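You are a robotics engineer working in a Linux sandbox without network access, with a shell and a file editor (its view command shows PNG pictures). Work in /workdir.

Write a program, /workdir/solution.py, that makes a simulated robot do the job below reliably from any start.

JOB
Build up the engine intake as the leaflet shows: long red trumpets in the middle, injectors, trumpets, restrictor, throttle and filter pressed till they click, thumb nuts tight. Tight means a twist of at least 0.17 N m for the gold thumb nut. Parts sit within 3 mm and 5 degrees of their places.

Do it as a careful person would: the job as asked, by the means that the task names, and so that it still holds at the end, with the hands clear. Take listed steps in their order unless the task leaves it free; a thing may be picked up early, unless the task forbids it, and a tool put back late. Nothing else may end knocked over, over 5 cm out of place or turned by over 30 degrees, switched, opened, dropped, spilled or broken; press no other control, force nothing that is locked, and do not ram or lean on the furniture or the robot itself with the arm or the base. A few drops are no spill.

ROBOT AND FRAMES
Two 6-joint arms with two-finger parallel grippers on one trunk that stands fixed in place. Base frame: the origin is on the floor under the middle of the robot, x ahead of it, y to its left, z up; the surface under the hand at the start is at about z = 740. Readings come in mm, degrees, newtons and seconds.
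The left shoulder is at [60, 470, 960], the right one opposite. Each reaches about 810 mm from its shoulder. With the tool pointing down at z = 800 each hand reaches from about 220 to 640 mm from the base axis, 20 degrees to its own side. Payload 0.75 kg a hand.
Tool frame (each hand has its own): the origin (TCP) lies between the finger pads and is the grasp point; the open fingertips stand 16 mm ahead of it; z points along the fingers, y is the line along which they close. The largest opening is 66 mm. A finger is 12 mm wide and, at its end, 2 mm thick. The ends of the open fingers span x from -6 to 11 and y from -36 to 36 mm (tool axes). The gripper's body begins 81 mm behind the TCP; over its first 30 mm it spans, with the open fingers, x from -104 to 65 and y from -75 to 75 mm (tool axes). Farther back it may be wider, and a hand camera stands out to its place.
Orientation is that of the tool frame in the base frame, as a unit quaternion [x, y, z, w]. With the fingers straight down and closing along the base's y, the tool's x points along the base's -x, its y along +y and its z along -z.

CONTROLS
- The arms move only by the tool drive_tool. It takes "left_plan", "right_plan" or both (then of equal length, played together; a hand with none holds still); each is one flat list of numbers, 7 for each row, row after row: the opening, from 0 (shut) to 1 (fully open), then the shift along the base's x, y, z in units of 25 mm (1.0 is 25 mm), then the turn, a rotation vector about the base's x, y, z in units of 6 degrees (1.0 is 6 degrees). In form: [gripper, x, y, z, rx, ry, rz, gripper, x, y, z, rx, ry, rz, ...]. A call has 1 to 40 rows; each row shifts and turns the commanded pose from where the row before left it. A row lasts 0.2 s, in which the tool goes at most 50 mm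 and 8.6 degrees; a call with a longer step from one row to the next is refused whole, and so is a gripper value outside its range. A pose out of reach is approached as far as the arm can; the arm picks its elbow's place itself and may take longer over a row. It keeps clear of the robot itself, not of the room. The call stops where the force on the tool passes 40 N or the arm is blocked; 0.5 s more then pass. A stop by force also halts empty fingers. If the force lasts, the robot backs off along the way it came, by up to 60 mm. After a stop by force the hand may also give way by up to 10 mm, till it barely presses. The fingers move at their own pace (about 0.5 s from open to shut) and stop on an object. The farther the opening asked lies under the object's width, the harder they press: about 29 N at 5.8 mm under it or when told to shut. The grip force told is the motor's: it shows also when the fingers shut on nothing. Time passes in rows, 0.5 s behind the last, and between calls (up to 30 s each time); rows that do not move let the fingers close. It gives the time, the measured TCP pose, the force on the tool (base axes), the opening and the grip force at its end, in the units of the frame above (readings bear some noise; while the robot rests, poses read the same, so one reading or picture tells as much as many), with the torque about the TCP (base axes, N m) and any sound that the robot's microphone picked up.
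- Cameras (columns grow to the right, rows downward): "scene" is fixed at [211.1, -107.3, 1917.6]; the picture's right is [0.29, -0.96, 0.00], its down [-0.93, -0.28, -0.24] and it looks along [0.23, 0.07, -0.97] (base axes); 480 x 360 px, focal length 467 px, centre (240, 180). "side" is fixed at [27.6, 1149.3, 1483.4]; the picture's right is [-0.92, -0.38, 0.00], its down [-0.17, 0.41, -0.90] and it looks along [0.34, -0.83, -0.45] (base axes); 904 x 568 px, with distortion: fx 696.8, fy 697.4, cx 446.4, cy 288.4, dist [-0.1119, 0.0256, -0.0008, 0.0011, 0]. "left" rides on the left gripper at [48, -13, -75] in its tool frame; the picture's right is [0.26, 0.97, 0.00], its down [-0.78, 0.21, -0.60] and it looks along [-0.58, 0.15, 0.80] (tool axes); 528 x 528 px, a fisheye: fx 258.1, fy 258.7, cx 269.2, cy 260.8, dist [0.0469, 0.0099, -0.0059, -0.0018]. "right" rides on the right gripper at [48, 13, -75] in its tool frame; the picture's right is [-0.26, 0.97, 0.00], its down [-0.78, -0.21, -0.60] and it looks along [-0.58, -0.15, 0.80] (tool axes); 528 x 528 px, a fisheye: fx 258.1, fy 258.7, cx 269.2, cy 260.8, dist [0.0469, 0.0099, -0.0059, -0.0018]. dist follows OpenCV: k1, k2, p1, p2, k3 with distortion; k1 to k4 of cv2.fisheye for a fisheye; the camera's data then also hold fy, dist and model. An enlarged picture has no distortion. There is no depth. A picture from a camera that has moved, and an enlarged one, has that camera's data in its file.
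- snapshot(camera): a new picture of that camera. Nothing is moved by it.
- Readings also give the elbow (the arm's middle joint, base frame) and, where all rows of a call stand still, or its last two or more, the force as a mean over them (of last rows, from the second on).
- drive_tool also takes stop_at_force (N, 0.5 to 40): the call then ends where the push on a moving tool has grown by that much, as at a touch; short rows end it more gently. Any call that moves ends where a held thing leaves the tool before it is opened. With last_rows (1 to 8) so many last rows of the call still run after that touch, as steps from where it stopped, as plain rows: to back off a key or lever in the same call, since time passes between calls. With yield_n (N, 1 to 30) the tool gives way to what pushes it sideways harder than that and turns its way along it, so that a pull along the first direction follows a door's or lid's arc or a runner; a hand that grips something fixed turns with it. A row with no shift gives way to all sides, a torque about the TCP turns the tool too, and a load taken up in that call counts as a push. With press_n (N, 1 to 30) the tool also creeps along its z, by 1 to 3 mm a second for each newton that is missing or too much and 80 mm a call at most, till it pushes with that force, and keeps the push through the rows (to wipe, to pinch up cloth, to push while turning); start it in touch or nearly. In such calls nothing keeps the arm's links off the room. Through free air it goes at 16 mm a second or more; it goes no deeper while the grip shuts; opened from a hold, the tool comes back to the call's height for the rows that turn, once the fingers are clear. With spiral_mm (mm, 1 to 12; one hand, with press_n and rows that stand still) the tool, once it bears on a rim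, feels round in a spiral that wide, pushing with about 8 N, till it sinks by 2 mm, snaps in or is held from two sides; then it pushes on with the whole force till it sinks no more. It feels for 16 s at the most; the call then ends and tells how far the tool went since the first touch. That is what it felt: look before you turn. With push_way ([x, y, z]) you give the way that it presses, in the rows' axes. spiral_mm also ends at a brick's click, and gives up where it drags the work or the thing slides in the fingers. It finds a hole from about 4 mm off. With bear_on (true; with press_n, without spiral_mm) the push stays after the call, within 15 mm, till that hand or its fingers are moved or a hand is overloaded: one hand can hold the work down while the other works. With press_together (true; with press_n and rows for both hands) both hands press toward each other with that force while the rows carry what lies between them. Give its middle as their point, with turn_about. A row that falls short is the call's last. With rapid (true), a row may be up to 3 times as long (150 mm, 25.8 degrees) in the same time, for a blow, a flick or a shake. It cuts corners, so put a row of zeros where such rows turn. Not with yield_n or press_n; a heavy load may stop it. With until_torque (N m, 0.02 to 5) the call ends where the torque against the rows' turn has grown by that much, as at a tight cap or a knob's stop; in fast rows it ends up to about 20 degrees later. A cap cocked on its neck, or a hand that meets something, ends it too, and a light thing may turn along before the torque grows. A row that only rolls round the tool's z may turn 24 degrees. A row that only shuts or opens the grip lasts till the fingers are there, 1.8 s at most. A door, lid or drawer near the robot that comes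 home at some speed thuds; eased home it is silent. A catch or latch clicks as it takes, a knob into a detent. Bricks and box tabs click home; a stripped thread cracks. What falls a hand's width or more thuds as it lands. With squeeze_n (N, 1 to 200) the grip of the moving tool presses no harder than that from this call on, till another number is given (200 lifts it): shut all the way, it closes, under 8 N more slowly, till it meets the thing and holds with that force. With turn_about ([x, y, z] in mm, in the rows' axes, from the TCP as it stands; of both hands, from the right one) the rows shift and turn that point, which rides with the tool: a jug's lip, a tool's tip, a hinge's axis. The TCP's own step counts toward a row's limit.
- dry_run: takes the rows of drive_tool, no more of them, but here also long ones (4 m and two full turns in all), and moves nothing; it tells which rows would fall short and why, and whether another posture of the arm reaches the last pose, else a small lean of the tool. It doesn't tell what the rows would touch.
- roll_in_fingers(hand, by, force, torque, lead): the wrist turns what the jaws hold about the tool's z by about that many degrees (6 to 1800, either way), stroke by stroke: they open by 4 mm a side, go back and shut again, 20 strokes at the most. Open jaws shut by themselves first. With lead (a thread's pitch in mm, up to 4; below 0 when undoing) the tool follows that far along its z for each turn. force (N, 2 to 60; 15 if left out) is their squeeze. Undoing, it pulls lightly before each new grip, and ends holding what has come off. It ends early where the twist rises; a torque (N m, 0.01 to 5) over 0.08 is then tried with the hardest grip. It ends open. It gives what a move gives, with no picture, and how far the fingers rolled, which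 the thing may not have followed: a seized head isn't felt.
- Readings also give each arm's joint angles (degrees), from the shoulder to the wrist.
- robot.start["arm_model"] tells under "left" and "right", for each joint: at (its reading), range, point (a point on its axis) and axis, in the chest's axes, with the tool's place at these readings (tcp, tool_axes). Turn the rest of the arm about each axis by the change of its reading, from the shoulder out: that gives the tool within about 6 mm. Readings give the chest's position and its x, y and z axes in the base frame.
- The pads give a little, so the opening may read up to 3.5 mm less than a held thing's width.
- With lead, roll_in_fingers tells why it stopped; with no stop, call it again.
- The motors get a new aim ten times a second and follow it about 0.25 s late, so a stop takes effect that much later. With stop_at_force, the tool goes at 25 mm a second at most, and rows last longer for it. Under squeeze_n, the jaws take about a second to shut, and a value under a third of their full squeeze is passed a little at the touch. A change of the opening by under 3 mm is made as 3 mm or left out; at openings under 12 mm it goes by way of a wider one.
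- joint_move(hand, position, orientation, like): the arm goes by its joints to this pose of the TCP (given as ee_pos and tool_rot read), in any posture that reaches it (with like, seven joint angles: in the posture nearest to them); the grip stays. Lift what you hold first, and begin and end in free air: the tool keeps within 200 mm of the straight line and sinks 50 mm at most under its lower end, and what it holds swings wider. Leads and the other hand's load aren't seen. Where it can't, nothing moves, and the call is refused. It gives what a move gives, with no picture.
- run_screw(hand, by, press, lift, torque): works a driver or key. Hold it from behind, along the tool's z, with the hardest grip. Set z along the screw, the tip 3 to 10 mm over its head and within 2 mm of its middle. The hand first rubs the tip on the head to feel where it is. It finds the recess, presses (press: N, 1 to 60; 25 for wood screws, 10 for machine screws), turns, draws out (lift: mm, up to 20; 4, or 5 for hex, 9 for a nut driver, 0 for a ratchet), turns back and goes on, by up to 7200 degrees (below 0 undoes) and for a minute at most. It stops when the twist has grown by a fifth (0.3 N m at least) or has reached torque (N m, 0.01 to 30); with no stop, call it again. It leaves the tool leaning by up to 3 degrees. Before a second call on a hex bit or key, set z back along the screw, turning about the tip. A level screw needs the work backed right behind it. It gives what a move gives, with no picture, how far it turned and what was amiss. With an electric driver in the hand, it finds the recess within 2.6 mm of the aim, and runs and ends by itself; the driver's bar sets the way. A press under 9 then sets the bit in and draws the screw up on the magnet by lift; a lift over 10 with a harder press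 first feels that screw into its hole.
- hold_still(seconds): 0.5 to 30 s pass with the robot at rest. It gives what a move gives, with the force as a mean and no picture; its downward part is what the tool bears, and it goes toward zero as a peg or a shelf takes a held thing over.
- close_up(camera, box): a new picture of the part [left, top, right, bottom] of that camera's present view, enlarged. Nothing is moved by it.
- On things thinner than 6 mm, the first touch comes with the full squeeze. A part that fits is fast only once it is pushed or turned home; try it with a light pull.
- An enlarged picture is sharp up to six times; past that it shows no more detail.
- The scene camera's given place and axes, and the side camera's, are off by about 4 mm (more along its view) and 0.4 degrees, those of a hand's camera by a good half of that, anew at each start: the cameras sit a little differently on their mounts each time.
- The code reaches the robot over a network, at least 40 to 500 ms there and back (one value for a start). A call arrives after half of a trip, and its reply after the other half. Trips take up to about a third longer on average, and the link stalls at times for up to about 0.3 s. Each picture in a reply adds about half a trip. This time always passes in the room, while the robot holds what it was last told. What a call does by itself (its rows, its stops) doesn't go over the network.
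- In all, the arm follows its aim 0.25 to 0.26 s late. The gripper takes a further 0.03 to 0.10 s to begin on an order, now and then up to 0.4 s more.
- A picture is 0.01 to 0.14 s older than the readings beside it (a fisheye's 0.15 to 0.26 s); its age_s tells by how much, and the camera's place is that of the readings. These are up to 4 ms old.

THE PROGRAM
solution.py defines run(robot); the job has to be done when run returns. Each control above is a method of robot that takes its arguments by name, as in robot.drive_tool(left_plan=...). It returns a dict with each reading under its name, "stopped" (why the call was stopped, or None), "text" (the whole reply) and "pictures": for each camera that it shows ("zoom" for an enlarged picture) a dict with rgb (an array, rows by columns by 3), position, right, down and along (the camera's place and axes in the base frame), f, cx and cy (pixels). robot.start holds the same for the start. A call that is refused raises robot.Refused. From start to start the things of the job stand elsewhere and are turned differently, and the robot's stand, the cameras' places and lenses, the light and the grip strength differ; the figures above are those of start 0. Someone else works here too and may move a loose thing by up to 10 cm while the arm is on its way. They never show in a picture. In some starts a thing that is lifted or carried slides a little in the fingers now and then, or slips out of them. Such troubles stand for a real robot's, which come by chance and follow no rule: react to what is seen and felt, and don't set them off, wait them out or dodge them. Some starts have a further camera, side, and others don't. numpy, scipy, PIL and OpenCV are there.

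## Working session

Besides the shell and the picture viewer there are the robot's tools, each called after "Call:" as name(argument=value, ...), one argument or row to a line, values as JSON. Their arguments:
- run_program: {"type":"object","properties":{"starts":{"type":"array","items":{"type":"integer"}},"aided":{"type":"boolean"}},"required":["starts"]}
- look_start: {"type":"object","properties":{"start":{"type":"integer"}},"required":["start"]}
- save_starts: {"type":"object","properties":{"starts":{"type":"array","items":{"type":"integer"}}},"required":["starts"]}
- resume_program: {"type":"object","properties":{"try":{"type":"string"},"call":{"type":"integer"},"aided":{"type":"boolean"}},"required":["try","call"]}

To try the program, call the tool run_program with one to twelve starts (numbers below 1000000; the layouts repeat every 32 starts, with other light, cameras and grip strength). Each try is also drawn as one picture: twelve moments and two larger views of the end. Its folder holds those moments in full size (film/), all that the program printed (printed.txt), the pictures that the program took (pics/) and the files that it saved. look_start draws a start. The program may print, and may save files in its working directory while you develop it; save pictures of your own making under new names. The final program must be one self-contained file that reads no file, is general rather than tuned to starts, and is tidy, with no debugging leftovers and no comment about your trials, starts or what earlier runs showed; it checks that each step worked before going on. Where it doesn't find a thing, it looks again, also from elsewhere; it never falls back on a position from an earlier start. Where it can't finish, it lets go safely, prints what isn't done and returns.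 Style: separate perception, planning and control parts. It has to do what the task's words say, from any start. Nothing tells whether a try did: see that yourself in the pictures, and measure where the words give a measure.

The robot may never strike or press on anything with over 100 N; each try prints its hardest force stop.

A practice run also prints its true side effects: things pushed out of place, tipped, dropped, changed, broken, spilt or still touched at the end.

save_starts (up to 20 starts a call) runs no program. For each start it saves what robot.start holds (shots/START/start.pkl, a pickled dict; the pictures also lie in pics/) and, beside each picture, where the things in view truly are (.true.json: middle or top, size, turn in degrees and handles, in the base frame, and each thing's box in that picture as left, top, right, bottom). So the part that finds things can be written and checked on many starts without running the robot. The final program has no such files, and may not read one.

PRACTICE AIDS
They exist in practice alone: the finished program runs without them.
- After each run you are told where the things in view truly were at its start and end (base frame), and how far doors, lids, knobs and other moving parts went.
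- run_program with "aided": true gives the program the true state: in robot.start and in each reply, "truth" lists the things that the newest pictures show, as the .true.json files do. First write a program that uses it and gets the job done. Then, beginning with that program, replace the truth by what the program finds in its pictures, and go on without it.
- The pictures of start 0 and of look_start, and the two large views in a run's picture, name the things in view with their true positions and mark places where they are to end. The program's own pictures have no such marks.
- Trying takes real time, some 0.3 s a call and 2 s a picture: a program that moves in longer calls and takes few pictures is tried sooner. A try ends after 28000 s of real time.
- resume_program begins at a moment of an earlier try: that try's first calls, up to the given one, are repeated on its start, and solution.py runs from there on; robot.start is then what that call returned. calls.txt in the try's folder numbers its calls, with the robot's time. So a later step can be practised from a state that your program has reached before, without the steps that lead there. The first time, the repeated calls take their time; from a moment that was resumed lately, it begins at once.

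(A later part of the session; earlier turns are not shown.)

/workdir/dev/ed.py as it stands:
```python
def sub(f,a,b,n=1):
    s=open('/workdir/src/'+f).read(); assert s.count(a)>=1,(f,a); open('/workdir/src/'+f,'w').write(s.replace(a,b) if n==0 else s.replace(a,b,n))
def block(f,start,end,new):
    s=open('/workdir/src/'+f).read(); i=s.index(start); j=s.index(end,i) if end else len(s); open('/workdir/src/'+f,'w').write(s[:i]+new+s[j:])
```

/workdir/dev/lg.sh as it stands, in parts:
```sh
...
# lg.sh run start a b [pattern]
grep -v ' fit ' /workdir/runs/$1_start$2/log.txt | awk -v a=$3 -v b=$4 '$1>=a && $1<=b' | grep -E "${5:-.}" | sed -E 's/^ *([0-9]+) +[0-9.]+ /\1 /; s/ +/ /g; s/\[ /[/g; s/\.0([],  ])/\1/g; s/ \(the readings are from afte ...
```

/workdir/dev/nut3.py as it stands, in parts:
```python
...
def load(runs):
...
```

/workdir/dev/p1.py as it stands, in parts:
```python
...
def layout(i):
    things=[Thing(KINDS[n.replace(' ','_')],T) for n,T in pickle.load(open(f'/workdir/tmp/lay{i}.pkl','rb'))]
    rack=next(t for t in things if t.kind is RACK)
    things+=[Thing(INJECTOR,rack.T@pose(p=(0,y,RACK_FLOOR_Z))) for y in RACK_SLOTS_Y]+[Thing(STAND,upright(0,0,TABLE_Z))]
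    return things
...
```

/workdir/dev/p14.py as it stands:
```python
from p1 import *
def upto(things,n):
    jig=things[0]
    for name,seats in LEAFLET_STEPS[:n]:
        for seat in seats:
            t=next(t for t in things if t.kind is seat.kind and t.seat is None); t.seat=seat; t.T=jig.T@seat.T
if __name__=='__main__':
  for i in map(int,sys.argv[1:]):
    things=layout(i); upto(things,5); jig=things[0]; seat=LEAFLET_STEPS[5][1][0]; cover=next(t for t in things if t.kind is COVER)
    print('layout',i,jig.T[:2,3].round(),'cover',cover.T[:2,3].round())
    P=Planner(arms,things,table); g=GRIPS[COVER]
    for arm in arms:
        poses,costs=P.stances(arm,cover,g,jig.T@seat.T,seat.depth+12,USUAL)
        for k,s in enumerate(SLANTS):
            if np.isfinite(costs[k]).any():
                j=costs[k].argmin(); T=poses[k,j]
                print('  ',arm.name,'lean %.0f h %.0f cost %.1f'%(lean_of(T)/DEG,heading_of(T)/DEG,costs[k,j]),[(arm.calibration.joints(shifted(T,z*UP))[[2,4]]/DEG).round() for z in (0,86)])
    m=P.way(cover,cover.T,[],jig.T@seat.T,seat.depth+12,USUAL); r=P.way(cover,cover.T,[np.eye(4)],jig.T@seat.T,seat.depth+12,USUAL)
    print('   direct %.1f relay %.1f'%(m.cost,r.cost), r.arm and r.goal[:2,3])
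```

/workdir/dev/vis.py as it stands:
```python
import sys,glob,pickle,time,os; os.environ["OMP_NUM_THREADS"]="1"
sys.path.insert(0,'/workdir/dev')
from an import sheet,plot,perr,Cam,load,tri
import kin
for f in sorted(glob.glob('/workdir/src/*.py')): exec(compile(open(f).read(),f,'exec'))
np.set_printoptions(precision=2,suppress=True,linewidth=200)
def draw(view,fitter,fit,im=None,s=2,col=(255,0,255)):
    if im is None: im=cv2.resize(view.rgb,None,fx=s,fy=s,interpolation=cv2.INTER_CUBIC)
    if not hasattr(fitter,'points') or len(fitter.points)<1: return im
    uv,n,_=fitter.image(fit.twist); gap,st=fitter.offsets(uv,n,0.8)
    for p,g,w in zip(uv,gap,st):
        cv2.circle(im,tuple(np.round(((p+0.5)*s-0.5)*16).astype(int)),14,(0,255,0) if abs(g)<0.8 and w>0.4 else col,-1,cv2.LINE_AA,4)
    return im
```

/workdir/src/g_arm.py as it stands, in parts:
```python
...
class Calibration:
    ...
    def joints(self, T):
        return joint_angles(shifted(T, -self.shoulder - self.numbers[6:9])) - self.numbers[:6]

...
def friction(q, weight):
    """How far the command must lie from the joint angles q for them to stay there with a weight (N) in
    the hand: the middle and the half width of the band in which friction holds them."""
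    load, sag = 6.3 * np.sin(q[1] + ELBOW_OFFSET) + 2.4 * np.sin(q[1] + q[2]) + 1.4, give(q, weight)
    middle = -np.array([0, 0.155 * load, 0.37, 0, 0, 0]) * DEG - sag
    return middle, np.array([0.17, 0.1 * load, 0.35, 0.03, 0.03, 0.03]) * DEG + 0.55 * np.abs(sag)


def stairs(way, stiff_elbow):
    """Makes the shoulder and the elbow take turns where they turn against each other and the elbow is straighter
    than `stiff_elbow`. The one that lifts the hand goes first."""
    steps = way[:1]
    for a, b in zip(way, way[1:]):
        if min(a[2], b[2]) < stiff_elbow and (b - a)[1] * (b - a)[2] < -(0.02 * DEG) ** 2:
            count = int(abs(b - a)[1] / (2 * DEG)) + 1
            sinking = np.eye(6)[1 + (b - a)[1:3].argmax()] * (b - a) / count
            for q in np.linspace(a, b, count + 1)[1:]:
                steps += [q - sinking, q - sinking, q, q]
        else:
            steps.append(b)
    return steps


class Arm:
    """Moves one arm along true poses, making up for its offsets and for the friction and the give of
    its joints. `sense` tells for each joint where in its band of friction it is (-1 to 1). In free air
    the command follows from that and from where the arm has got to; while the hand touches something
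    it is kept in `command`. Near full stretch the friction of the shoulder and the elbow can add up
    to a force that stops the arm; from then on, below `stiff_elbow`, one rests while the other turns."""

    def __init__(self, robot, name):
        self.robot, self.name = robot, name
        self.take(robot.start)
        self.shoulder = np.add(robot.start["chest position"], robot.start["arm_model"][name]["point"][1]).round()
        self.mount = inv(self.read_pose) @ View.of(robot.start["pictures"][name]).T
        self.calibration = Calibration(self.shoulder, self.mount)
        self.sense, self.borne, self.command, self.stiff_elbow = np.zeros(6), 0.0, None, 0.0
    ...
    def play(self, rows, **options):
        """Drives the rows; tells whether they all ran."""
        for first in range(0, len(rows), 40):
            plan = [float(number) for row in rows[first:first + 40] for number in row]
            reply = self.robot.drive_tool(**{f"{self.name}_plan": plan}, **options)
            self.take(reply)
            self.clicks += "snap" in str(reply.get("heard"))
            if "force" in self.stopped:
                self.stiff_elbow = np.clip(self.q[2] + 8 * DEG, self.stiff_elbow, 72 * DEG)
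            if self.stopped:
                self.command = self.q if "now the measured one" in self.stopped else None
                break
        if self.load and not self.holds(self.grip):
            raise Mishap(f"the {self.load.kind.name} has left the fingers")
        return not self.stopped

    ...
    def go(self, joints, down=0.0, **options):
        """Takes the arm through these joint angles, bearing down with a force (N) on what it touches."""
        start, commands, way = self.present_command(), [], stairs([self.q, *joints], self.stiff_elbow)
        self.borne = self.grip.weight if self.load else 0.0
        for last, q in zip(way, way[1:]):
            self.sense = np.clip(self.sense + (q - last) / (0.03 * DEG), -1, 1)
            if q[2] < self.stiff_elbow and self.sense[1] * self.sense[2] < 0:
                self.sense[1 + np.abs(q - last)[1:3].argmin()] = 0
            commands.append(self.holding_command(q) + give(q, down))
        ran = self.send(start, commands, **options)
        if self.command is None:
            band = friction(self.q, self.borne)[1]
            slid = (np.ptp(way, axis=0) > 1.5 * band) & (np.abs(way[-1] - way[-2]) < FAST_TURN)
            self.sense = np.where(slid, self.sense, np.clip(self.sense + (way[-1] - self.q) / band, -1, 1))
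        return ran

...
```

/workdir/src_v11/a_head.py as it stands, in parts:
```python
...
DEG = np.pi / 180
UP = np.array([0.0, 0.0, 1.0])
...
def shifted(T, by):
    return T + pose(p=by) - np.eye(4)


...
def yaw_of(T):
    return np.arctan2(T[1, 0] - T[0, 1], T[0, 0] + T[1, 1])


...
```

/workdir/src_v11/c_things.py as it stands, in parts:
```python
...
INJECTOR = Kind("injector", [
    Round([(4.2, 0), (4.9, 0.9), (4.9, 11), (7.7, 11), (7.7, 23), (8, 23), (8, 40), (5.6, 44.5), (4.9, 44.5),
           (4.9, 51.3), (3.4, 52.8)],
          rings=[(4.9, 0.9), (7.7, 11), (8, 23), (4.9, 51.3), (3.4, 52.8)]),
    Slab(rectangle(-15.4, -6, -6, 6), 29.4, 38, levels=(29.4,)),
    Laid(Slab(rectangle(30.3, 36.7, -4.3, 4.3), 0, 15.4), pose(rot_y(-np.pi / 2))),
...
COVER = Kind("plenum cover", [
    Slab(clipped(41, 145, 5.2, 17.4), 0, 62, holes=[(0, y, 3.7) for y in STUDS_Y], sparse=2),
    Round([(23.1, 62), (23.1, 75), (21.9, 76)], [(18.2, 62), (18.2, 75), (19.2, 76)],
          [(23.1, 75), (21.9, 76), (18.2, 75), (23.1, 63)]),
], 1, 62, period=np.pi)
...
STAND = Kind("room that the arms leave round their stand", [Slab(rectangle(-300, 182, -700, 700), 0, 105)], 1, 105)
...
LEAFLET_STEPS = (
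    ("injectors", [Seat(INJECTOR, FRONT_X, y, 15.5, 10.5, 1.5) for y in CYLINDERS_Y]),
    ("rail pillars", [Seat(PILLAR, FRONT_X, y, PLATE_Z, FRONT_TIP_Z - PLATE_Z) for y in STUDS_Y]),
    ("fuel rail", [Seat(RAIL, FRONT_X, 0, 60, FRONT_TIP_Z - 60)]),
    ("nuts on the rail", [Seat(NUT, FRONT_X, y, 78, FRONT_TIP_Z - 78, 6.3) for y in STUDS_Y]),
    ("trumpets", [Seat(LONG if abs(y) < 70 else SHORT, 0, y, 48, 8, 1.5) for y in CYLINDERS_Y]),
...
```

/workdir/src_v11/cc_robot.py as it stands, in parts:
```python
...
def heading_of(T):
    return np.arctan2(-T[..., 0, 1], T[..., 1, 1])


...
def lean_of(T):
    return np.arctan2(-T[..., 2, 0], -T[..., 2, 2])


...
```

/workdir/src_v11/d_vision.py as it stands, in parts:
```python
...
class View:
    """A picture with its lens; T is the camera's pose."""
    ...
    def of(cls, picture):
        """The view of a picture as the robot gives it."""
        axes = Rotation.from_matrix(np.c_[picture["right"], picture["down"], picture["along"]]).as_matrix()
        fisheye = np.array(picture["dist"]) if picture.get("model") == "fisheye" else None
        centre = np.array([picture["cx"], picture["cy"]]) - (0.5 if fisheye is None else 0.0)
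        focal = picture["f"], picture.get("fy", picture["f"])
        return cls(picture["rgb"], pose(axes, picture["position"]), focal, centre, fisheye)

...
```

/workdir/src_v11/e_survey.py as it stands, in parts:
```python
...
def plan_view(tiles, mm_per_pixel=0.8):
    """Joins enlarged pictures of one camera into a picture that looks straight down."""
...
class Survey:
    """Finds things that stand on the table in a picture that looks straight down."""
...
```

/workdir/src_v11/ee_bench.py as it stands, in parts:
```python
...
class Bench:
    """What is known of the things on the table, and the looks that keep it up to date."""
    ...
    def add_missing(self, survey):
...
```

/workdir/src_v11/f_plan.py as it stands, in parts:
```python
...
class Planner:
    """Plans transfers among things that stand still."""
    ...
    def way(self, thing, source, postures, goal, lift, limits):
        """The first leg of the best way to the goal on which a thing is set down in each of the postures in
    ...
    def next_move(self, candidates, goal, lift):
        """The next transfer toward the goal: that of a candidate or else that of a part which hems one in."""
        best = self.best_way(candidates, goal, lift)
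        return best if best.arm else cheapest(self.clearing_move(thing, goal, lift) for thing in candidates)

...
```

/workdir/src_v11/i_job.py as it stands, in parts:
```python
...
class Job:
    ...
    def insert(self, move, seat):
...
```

```bash
cd /workdir/dev && cat > s9.py <<'E'
from vis import *
import json
for i in map(int,sys.argv[1:]):
    d='/workdir/runs/%s_start%d/pics/'%('041' if i<24 else '043',i); tiles=[]
    for f in sorted(glob.glob(d+'0[01]?_zoom.json')):
        p=json.load(open(f))
        if p['position'][2]>1500: p['rgb']=cv2.imread(f[:-5]+'.png')[...,::-1].copy(); tiles.append(View.of(p))
    b=Bench(None); b.add_missing(Survey(plan_view(tiles)))
    pickle.dump([(t.kind.name,t.T) for t in b.things if t.kind not in (STAND,INJECTOR)],open(f'/workdir/tmp/lay{i}.pkl','wb')); print(i,len(b.things),b.jig.T[:2,3].round(),flush=True)
E
(timeout 500 python s9.py 16 17 18 19 20 21 22 23 & timeout 500 python s9.py 24 25 26 27 28 29 30 31; wait) 2>&1 | sort -n
```

```text
16 22 [504. 121.]
17 23 [554.  17.]
18 23 [563. 158.]
19 23 [507.  14.]
20 23 [559.  17.]
21 23 [555. -34.]
22 23 [511.  12.]
23 23 [599.   8.]
24 23 [563.  22.]
25 23 [604.   7.]
26 23 [614.  11.]
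27 23 [503.   6.]
28 23 [500.  21.]
29 23 [507.  25.]
30 23 [565.  12.]
31 23 [548.  61.]
```

```bash
cd /workdir/dev && cat > p17.py <<'E'
from p14 import *
def show(m,lift):
    if not m.arm: return 'none'
    q=[m.arm.calibration.joints(T)/DEG for T in (m.pick,m.place,shifted(m.place,lift*UP))]
    return '%s %.1f l%.0f h%.0f>%.0f q3 %.0f>%.0f/%.0f q2 %.0f q5 %.0f'%(m.arm.name[0],m.cost,lean_of(m.place)/DEG,heading_of(m.pick)/DEG,heading_of(m.place)/DEG,q[0][2],q[1][2],q[2][2],q[1][1],q[1][4])
for i in map(int,sys.argv[1:]):
    things=layout(i); upto(things,5); jig=things[0]; seat=LEAFLET_STEPS[5][1][0]; cover=next(t for t in things if t.kind is COVER); out=[]
    for k in range(3):
        m=Planner(arms,things,table).next_move([cover],jig.T@seat.T,seat.depth+12); out.append(show(m,86 if m.final else 40))
        if m.arm is None or m.final: break
        cover.T=m.goal; out.append('@%s y%.0f'%(m.goal[:2,3].round(),yaw_of(m.goal)/DEG))
    print(i,jig.T[:2,3].round(),' | '.join(out),flush=True)
E
(python p17.py $(seq 0 2 31) & python p17.py $(seq 1 2 31); wait) | sort -n
```

```text
0 [561. -35.] l 7.0 l55 h31>-60 q3 95>61/56 q2 51 q5 21
1 [503.  18.] l 1.6 l35 h27>-60 q3 126>71/63 q2 40 q5 36
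2 [539.  16.] l 2.2 l40 h32>-30 q3 104>67/59 q2 43 q5 32
3 [507.  23.] l 1.7 l35 h39>-70 q3 118>68/59 q2 42 q5 42
4 [557. -38.] l 7.4 l55 h36>-60 q3 87>62/56 q2 50 q5 21
5 [549.  12.] l 2.8 l40 h26>-40 q3 124>64/56 q2 45 q5 31
6 [566.  10.] l 5.0 l45 h-90>-30 q3 110>63/56 q2 47 q5 28
7 [560.  57.] l 1.9 l35 h50>-40 q3 99>67/58 q2 42 q5 36
8 [510.  15.] l 1.5 l35 h33>-50 q3 124>70/62 q2 41 q5 35
9 [551. -41.] l 7.3 l55 h38>-60 q3 104>63/58 q2 50 q5 20
10 [545. -40.] l 6.5 l50 h32>-60 q3 108>60/53 q2 50 q5 25
11 [496.  13.] l 1.2 l30 h26>-50 q3 98>66/57 q2 42 q5 42
12 [601.  15.] l 6.9 l55 h39>-60 q3 92>61/55 q2 51 q5 27
13 [552.  63.] l 1.9 l35 h50>-60 q3 109>67/59 q2 42 q5 40
14 [561.  64.] l 1.3 l35 h31>-40 q3 92>68/60 q2 42 q5 35
15 [566. -26.] l 6.5 l55 h19>-60 q3 96>62/57 q2 50 q5 22
17 [554.  17.] l 3.1 l40 h35>-50 q3 102>64/56 q2 45 q5 32
19 [507.  14.] l 1.7 l35 h41>-60 q3 111>69/61 q2 41 q5 37
21 [555. -34.] l 6.9 l50 h31>-50 q3 124>61/54 q2 49 q5 20
23 [599.   8.] l 7.2 l50 h33>-40 q3 114>60/53 q2 50 q5 20
25 [604.   7.] l 8.2 l55 h23>-50 q3 94>62/56 q2 50 q5 17
27 [503.   6.] l 2.1 l35 h45>-60 q3 122>68/59 q2 42 q5 38
29 [507.  25.] l 1.7 l35 h40>-70 q3 122>68/60 q2 41 q5 42
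31 [548.  61.] l 1.5 l35 h29>-50 q3 115>70/62 q2 40 q5 36Traceback (most recent call last):
  File "/workdir/dev/p17.py", line 7, in <module>
    things=layout(i); upto(things,5); jig=things[0]; seat=LEAFLET_STEPS[5][1][0]; cover=next(t for t in things if t.kind is COVER); out=[]
                                                                                        ~~~~^^^^^^^^^^^^^^^^^^^^^^^^^^^^^^^^^^^^^^
StopIteration
```

```bash
cd /workdir && cat > tmp/e.py <<'E'
import sys; sys.path.insert(0,'/workdir/dev')
from ed import *
block('g_arm.py','def stairs(','class Arm:','''def stairs(way, stiff_elbow):
    """Where the elbow is straighter than `stiff_elbow`, makes a way slow and lets the shoulder and the elbow
    take turns: first what lifts the hand, then what lowers it."""
    steps = way[:1]
    for a, b in zip(way, way[1:]):
        count = int(abs(b - a)[1] / (2 * DEG)) + 1
        lowering = np.maximum(b - a, 0) * (0, 1, 1, 0, 0, 0) / count
        if min(a[2], b[2]) > stiff_elbow:
            steps.append(b)
        else:
            for corner in (q - left for q in np.linspace(a, b, count + 1)[1:] for left in (lowering, 0)):
                rows = int(np.abs(corner - steps[-1]).max() / (0.6 * DEG)) + 1
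                steps += list(np.linspace(steps[-1], corner, rows + 1)[1:])
    return steps


''')
sub('g_arm.py','''it is kept in `command`. Near full stretch the friction of the shoulder and the elbow can add up
    to a force that stops the arm; from then on, below `stiff_elbow`, one rests while the other turns."""''',
'''it is kept in `command`. Near full stretch, the friction of a shoulder and an elbow that bear against
    each other can read as a force that stops the arm; from then on that is avoided up to `stiff_elbow`."""''')
sub('g_arm.py','''                self.command = self.q if "now the measured one" in self.stopped else None
''','''                relaxed = self.q + friction(self.q, self.borne)[0] / 2
                self.command = relaxed if "now the measured one" in self.stopped else None
''')
sub('g_arm.py','''                self.sense[1 + np.abs(q - last)[1:3].argmin()] = 0
''','''                self.sense[1:3] = self.sense[1 + np.abs(q - last)[1:3].argmax()]
''')
E
python tmp/e.py && ./mk.sh x33
```

```text
(no output)
```

Call:
resume_program(
  try="051_start192",
  call=955,
  aided=true,
)

```text
start 192: the program ran to its end; ended at 1721 s after 54 calls; force stops 2, the hardest at 40 N; side effects: none; picture: runs/057_start192/film.png
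truly, at the start (base frame, mm): rail pillar middle [574.0, 230.0, 763.0], turned -113.0 degrees; rail pillar middle [697.0, 183.0, 763.0], turned -118.0 degrees; fuel rail middle [296.0, -78.0, 749.0], turned -83.0 degrees; plenum cover middle [596.0, 344.0, 778.0], turned 1.0 degrees; fuel injector middle [383.0, 102.0, 773.0], turned -83.0 degrees; fuel injector middle [390.0, 48.0, 773.0], turned -83.0 degrees; fuel injector middle [396.0, -7.0, 773.0], turned -83.0 degrees; fuel injector middle [403.0, -61.0, 773.0], turned -83.0 degrees; gold thumb nut middle [328.0, 114.0, 746.0], turned -94.0 degrees; gold thumb nut middle [306.0, 165.0, 746.0], turned -103.0 degrees; short intake trumpet middle [344.0, -258.0, 758.0], turned -93.0 degrees; long intake trumpet middle [317.0, -342.0, 765.0], turned -124.0 degrees; long intake trumpet middle [492.0, -240.0, 765.0], turned -101.0 degrees; short intake trumpet middle [420.0, -395.0, 758.0], turned -108.0 degrees; gold thumb nut middle [524.0, 135.0, 746.0], turned -76.0 degrees; gold thumb nut middle [624.0, 174.0, 746.0], turned -63.0 degrees
truly, at the end (base frame, mm): rail pillar middle [477.0, -105.0, 777.0], turned 164.0 degrees; rail pillar middle [477.0, 35.0, 777.0], turned 178.0 degrees; fuel rail middle [477.0, -34.0, 809.0], turned -90.0 degrees; plenum cover middle [554.0, -34.0, 834.0], turned -90.0 degrees; fuel injector middle [473.0, 70.0, 782.0], turned -90.0 degrees; fuel injector middle [473.0, 0.0, 782.0], turned -89.0 degrees; fuel injector middle [473.0, -140.0, 782.0], turned -89.0 degrees; fuel injector middle [473.0, -70.0, 782.0], turned -90.0 degrees; gold thumb nut middle [477.0, -105.0, 824.0], turned -114.0 degrees; gold thumb nut middle [306.0, 165.0, 746.0], turned -103.0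 degrees; short intake trumpet middle [555.0, -140.0, 806.0], turned -64.0 degrees; long intake trumpet middle [555.0, -70.0, 813.0], turned -28.0 degrees; long intake trumpet middle [555.0, 0.0, 813.0], turned -124.0 degrees; short intake trumpet middle [555.0, 70.0, 806.0], turned -117.0 degrees; gold thumb nut middle [477.0, 35.0, 824.0], turned -99.0 degrees; gold thumb nut middle [624.0, 174.0, 746.0], turned -63.0 degrees
done 6 clock 1721.1
real 91s
```

```bash
cd /workdir; grep -v "  fit " runs/056_start192/log.txt | sed 's/the force on the tool passed its limit at/F>/; s/(the readings are from after the stop)//' | cut -c1-170 | sed -n 8,75p
```

```text
grep: runs/056_start192/log.txt: No such file or directory
```

```bash
cd /workdir && ls && cat mk.sh && diff -r src_v11 src
```

```text
dev
mk.sh
pics
runs
shots
solution.py
src
src_v1
src_v10
src_v11
src_v2
src_v3
src_v4
src_v5
src_v6
src_v7
src_v8
src_v9
start0
tmp
#!/bin/bash
cd /workdir; export LC_ALL=C
if [ -z "$1" ]; then cat src/*.py > solution.py; else cat src/*.py dev/hooks.py dev/xlib.py dev/$1.py > solution.py; fi
python -c "exec(open('/workdir/solution.py').read())"
diff -r src_v11/g_arm.py src/g_arm.py
71a72,87
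> def stairs(way, stiff_elbow):
>     """Where the elbow is straighter than `stiff_elbow`, makes a way slow and lets the shoulder and the elbow
>     take turns: first what lifts the hand, then what lowers it."""
>     steps = way[:1]
>     for a, b in zip(way, way[1:]):
>         count = int(abs(b - a)[1] / (2 * DEG)) + 1
>         lowering = np.maximum(b - a, 0) * (0, 1, 1, 0, 0, 0) / count
>         if min(a[2], b[2]) > stiff_elbow:
>             steps.append(b)
>         else:
>             for corner in (q - left for q in np.linspace(a, b, count + 1)[1:] for left in (lowering, 0)):
>                 rows = int(np.abs(corner - steps[-1]).max() / (0.6 * DEG)) + 1
>                 steps += list(np.linspace(steps[-1], corner, rows + 1)[1:])
>     return steps
> 
> 
76c92,93
<     it is kept in `command`."""
---
>     it is kept in `command`. Near full stretch, the friction of a shoulder and an elbow that bear against
>     each other can read as a force that stops the arm; from then on that is avoided up to `stiff_elbow`."""
84c101
<         self.sense, self.borne, self.command = np.zeros(6), 0.0, None
---
>         self.sense, self.borne, self.command, self.stiff_elbow = np.zeros(6), 0.0, None, 0.0
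111a129,130
>             if "force" in self.stopped:
>                 self.stiff_elbow = np.clip(self.q[2] + 8 * DEG, self.stiff_elbow, 72 * DEG)
113c132,133
<                 self.command = self.q if "now the measured one" in self.stopped else None
---
>                 relaxed = self.q + friction(self.q, self.borne)[0] / 2
>                 self.command = relaxed if "now the measured one" in self.stopped else None
146c166
<         start, commands, way = self.present_command(), [], [self.q, *joints]
---
>         start, commands, way = self.present_command(), [], stairs([self.q, *joints], self.stiff_elbow)
148c168
<         for last, q in zip(way, joints):
---
>         for last, q in zip(way, way[1:]):
149a170,171
>             if q[2] < self.stiff_elbow and self.sense[1] * self.sense[2] < 0:
>                 self.sense[1:3] = self.sense[1 + np.abs(q - last)[1:3].argmax()]
```

```bash
cd /workdir && wc -l src/* && cat src/g_arm.py
```

```text
   124 src/a_head.py
   173 src/b_solids.py
   152 src/c_things.py
    89 src/cc_robot.py
   266 src/d_vision.py
   157 src/e_survey.py
   175 src/ee_bench.py
   418 src/f_plan.py
   278 src/g_arm.py
   415 src/i_job.py
  2247 total


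# ======================================================================================
# Control: one arm
# ======================================================================================
ROW_SHIFT, ROW_TURN = 42.0, 7.5 * DEG
FAST_TURN = 1.5 * DEG   # a joint that ends a move with a longer row may coast on
PIXELS_PER_MM = 4.5
DITHER = np.array([0, 0, 0, 0, 0, 1.5]) * DEG
STIFFNESS = np.array([68, 265, 240, 58, 100, 18]) * 1000.0   # N mm per radian


class Calibration:
    """Where an arm's tool and camera truly are at a reading. The numbers are the offsets of the six
    joints, the shift of the shoulder and the twist of the camera on its mount."""

    SIGMA = np.r_[np.full(6, 2.5 * DEG), 8.0, 8.0, 3.0, spread(2.5, 0.3)]
    NOISE = spread(0.35, 0.1)

    def __init__(self, shoulder, mount):
        self.shoulder, self.mount = shoulder, mount
        self.numbers, self.sightings = np.zeros(15), []

    def tool(self, q, numbers=None):
        numbers = self.numbers if numbers is None else numbers
        return shifted(tool_pose(q + numbers[:6]), self.shoulder + numbers[6:9])

    def camera(self, q, numbers=None):
        numbers = self.numbers if numbers is None else numbers
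        return self.tool(q, numbers) @ self.mount @ nudge(numbers[9:])

    def joints(self, T):
        return joint_angles(shifted(T, -self.shoulder - self.numbers[6:9])) - self.numbers[:6]

    def learn(self, q, fit, true_pose):
        """Takes in a fit, made about the tool at the reading q, of a thing whose pose is known."""
        pivot = self.tool(q)
        covariance = np.linalg.inv(fit.info + np.diag(spread(30, 15) ** -2)) + np.diag(self.NOISE ** 2)
        seen = inv(self.camera(q)) @ fit.T @ inv(true_pose) @ pivot
        self.sightings = self.sightings[-39:] + [(q, inv(pivot), seen, np.linalg.inv(np.linalg.cholesky(covariance)))]
        misses = lambda n: np.array([w @ twist_of(back @ self.camera(at, n) @ T) for at, back, T, w in self.sightings])
        for _ in range(2):
            now = misses(self.numbers)
            trust = (1 + (now ** 2).mean(1, keepdims=True) / 6) ** -0.5
            changes = [(misses(self.numbers + 1e-3 * s) - now) * trust * 1e3 for s in np.diag(self.SIGMA)]
            J = np.reshape(changes, (15, -1)).T
            self.numbers = self.numbers - self.SIGMA * np.linalg.solve(
                J.T @ J + np.eye(15), J.T @ (now * trust).ravel() + self.numbers / self.SIGMA)


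def jacobian(q, spot=PINCH):
    """How a spot of the tool moves and the tool turns with each joint."""
    T = tool_pose(q)
    moved = [tool_pose(q + 1e-6 * e) for e in np.eye(6)]
    turn = lambda D: np.array([D[2, 1], D[0, 2], D[1, 0]])
    return np.array([np.r_[apply(M, spot) - apply(T, spot), turn(M[:3, :3] @ T[:3, :3].T)] for M in moved]).T * 1e6


def give(q, down):
    """How far the joints give under a force (N) that presses the pinch down."""
    return -down * jacobian(q)[2] / STIFFNESS


def friction(q, weight):
    """How far the command must lie from the joint angles q for them to stay there with a weight (N) in
    the hand: the middle and the half width of the band in which friction holds them."""
    load, sag = 6.3 * np.sin(q[1] + ELBOW_OFFSET) + 2.4 * np.sin(q[1] + q[2]) + 1.4, give(q, weight)
    middle = -np.array([0, 0.155 * load, 0.37, 0, 0, 0]) * DEG - sag
    return middle, np.array([0.17, 0.1 * load, 0.35, 0.03, 0.03, 0.03]) * DEG + 0.55 * np.abs(sag)


def stairs(way, stiff_elbow):
    """Where the elbow is straighter than `stiff_elbow`, makes a way slow and lets the shoulder and the elbow
    take turns: first what lifts the hand, then what lowers it."""
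    steps = way[:1]
    for a, b in zip(way, way[1:]):
        count = int(abs(b - a)[1] / (2 * DEG)) + 1
        lowering = np.maximum(b - a, 0) * (0, 1, 1, 0, 0, 0) / count
        if min(a[2], b[2]) > stiff_elbow:
            steps.append(b)
        else:
            for corner in (q - left for q in np.linspace(a, b, count + 1)[1:] for left in (lowering, 0)):
                rows = int(np.abs(corner - steps[-1]).max() / (0.6 * DEG)) + 1
                steps += list(np.linspace(steps[-1], corner, rows + 1)[1:])
    return steps


class Arm:
    """Moves one arm along true poses, making up for its offsets and for the friction and the give of
    its joints. `sense` tells for each joint where in its band of friction it is (-1 to 1). In free air
    the command follows from that and from where the arm has got to; while the hand touches something
    it is kept in `command`. Near full stretch, the friction of a shoulder and an elbow that bear against
    each other can read as a force that stops the arm; from then on that is avoided up to `stiff_elbow`."""

    def __init__(self, robot, name):
        self.robot, self.name = robot, name
        self.take(robot.start)
        self.shoulder = np.add(robot.start["chest position"], robot.start["arm_model"][name]["point"][1]).round()
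        self.mount = inv(self.read_pose) @ View.of(robot.start["pictures"][name]).T
        self.calibration = Calibration(self.shoulder, self.mount)
        self.sense, self.borne, self.command, self.stiff_elbow = np.zeros(6), 0.0, None, 0.0
        self.aim_opening = FULL_OPENING
        self.load, self.grip, self.in_tool = None, None, None
        self.clicks, self.tried = 0, []

    def take(self, reply):
        read = lambda key: np.array(reply[f"{self.name}_{key}"], float)
        self.read_pose = pose(Rotation.from_quat(read("tool_rot")).as_matrix(), read("ee_pos"))
        self.opening, self.stopped = float(read("opening")), reply.get("stopped") or ""

    @property
    def q(self):
        return joint_angles(shifted(self.read_pose, -self.shoulder))

    @property
    def tool(self):
        return self.calibration.tool(self.q)

    def holds(self, grip):
        return abs(self.opening - grip.width + 1) < 0.22 * grip.width + 1

    def play(self, rows, **options):
        """Drives the rows; tells whether they all ran."""
        for first in range(0, len(rows), 40):
            plan = [float(number) for row in rows[first:first + 40] for number in row]
            reply = self.robot.drive_tool(**{f"{self.name}_plan": plan}, **options)
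            self.take(reply)
            self.clicks += "snap" in str(reply.get("heard"))
            if "force" in self.stopped:
                self.stiff_elbow = np.clip(self.q[2] + 8 * DEG, self.stiff_elbow, 72 * DEG)
            if self.stopped:
                relaxed = self.q + friction(self.q, self.borne)[0] / 2
                self.command = relaxed if "now the measured one" in self.stopped else None
                break
        if self.load and not self.holds(self.grip):
            raise Mishap(f"the {self.load.kind.name} has left the fingers")
        return not self.stopped

    def still(self, count=1):
        return [[self.aim_opening / FULL_OPENING, 0, 0, 0, 0, 0, 0]] * count

    def holding_command(self, q):
        middle, band = friction(q, self.borne)
        return q + middle + band * self.sense

    def present_command(self):
        return self.holding_command(self.q) if self.command is None else self.command

    def send(self, start, commands, touching=False, rest=0, **options):
        """Takes the command through these joint angles, one to a row. The wrist follows small turns only
        along with larger ones, so the hand rolls a little to and fro in rows that hardly turn it."""
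        path, rows = [start], []
        for k, q in enumerate(commands):
            turning = np.abs(q - path[-1]).max() > 3 * DEG
            path.append(q if turning else q + DITHER / 2 * (-1) ** (len(commands) - k))
        poses = [tool_pose(q) for q in [*path, commands[-1] + DITHER, commands[-1]]]
        for A, B in zip(poses, poses[1:]):
            shift, turn = B[:3, 3] - A[:3, 3], rotvec(B[:3, :3] @ A[:3, :3].T)
            parts = int(max(length(shift) / 49.5, length(turn) / (8.5 * DEG))) + 1
            rows += [[self.aim_opening / FULL_OPENING, *shift / (25 * parts), *turn / (6 * DEG * parts)]] * parts
        self.command = commands[-1] if touching else None
        return self.play(rows + self.still(rest), **options)

    def go(self, joints, down=0.0, **options):
        """Takes the arm through these joint angles, bearing down with a force (N) on what it touches."""
        start, commands, way = self.present_command(), [], stairs([self.q, *joints], self.stiff_elbow)
        self.borne = self.grip.weight if self.load else 0.0
        for last, q in zip(way, way[1:]):
            self.sense = np.clip(self.sense + (q - last) / (0.03 * DEG), -1, 1)
            if q[2] < self.stiff_elbow and self.sense[1] * self.sense[2] < 0:
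                self.sense[1:3] = self.sense[1 + np.abs(q - last)[1:3].argmax()]
            commands.append(self.holding_command(q) + give(q, down))
        ran = self.send(start, commands, **options)
        if self.command is None:
            band = friction(self.q, self.borne)[1]
            slid = (np.ptp(way, axis=0) > 1.5 * band) & (np.abs(way[-1] - way[-2]) < FAST_TURN)
            self.sense = np.where(slid, self.sense, np.clip(self.sense + (way[-1] - self.q) / band, -1, 1))
        return ran

    def follow(self, poses, opening=None, **options):
        """Goes through poses, one to a row."""
        self.aim_opening = self.aim_opening if opening is None else opening
        return self.go([self.calibration.joints(T) for T in poses], **options)

    def slide(self, goal, step=ROW_SHIFT, **options):
        """Goes straight to a pose."""
        return self.follow(between(self.tool, goal, step), **options)

    def rise(self, height):
        return self.slide(shifted(self.tool, height * UP), 12)

    def swing(self, point, lean, heading, **options):
        """Turns the tool about the upright through a point that it pinches."""
        start = heading + wrap(heading_of(self.tool) - heading)
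        headings = np.linspace(start, heading, int(abs(heading - start) / (8 * DEG)) + 2)[1:]
        return self.follow([hand_pose(point, h, lean) for h in headings], **options)

    def offset(self, goal):
        """Where the foot of the load is, seen from its goal."""
        return (self.tool @ self.in_tool)[:3, 3] - goal[:3, 3]

    def push(self, force, touch=None, rows=3):
        """Bears down with a force (N) on what the hand touches, or met at the joint angles `touch`; with no
        force, the arm relaxes."""
        q, start = self.q if touch is None else touch, self.present_command()
        self.sense, self.borne = np.clip(give(q, force) / (0.5 * DEG), -1, 1), 0.0
        goal = self.holding_command(q) + give(q, force)
        return self.send(start, [start + (goal - start) * k / rows for k in range(1, rows + 1)], touching=True, rest=1)

    def shoulder_turn(self, q, drop):
        """The turn of the shoulder alone that lowers the pinch by `drop`."""
        return np.eye(6)[1] * -drop / jacobian(q + self.calibration.numbers[:6])[2, 1]

    def above(self, T, height):
        """The pose from which a dip by `height` leads to T."""
        q = self.calibration.joints(T)
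        return self.calibration.tool(q - self.shoulder_turn(q, height))

    def dip(self, drop, **options):
        """Lowers the hand by the shoulder alone, which keeps the friction of the other joints out of its way."""
        turn, rows = self.shoulder_turn(self.q, drop), int(abs(drop) / 3) + 1
        return self.go([self.q + turn * k / rows for k in range(1, rows + 1)], **options)

    def gap_to(self, goal, across, along, spot, turn):
        """The gap between the tool and a goal, and how the joints close it. Its units are `along` for a spot of
        the tool on the way of a dip, `across` beside that way, and `turn` for the tool's turn."""
        J, tool = jacobian(self.q + self.calibration.numbers[:6], spot), self.tool
        scale = np.diag(1 / np.r_[across, across, along, np.full(3, turn)])
        scale[:2, 2] = -J[:2, 1] / J[2, 1] / across
        return scale @ J, scale @ np.r_[apply(goal, spot) - apply(tool, spot), rotvec(goal[:3, :3] @ tool[:3, :3].T)]

    def settle(self, goal, across, along, spot=PINCH, turn=1.3 * DEG, tries=7):
        """Corrects the pose till the gap to a goal is within its units; a small gap is partly chance."""
        for _ in range(tries):
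            J, gap = self.gap_to(goal, across, along, spot, turn)
            size = max(length(gap[:2]), abs(gap[2]), length(gap[3:]) / 1.5)
            if size < 1:
                return True
            self.go([self.q + self.correction(J, gap) * np.interp(size, (1, 4), (0.7, 1))])
        return False

    def creep(self, goal, spot):
        """Goes slowly to a pose close by, in touch with something."""
        step = self.correction(*self.gap_to(goal, 0.6, 1.0, spot, 1.5 * DEG))
        rows = int(length(goal[:3, 3] - self.tool[:3, 3]) / 3) + 1
        return self.go([self.q + step * k / rows for k in range(1, rows + 1)], touching=True)

    def correction(self, J, gap):
        """The cheapest change of the joints that closes a gap. Each of the big joints brings in an error when it
        moves, above all when it turns back, so it is left alone if its part matters little."""
        options = []
        for big in itertools.product((0, 1), repeat=3):
            free = np.r_[big, 1, 1, 1]
            step = np.linalg.solve((J * free).T @ (J * free) + np.eye(6) / (6 * DEG) ** 2, (J * free).T @ gap)
            errors = free * np.array([0.04, 0.06, 0.06, 0, 0, 0]) * DEG * np.where(step * self.sense < 0, 2, 1)
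            options.append((((J @ step - gap) ** 2).sum() + ((J * errors) ** 2).sum(), step))
        return min(options, key=lambda option: option[0])[1]

    def set_jaws(self, opening, squeeze=200):
        self.aim_opening = opening
        self.play(self.still(), squeeze_n=squeeze)

    def look(self, around=None, radius=np.inf):
        """A picture from the hand, enlarged to a ball about a point if that is small, and the reading it belongs to."""
        whole = View.of(self.robot.start["pictures"][self.name])
        whole.T = self.calibration.camera(self.q)
        distance = 1.0 if around is None else length(around - whole.T[:3, 3])
        half = max(whole.focal[0] * radius / distance, 44)
        if half > 170:
            view = View.of(self.robot.snapshot(camera=self.name)["pictures"][self.name])
        else:
            middle = np.clip(whole.project(around), half, whole.size - half)
            box = [float(v) for v in np.r_[middle - half, middle + half]]
            view = View.of(self.robot.close_up(camera=self.name, box=box)["pictures"]["zoom"])
            view = view.shrunk(min(1.0, PIXELS_PER_MM * distance / view.focal[0]))
        q = joint_angles(shifted(view.T @ inv(self.mount), -self.shoulder))
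        view.T = self.calibration.camera(q)
        return view, q
```

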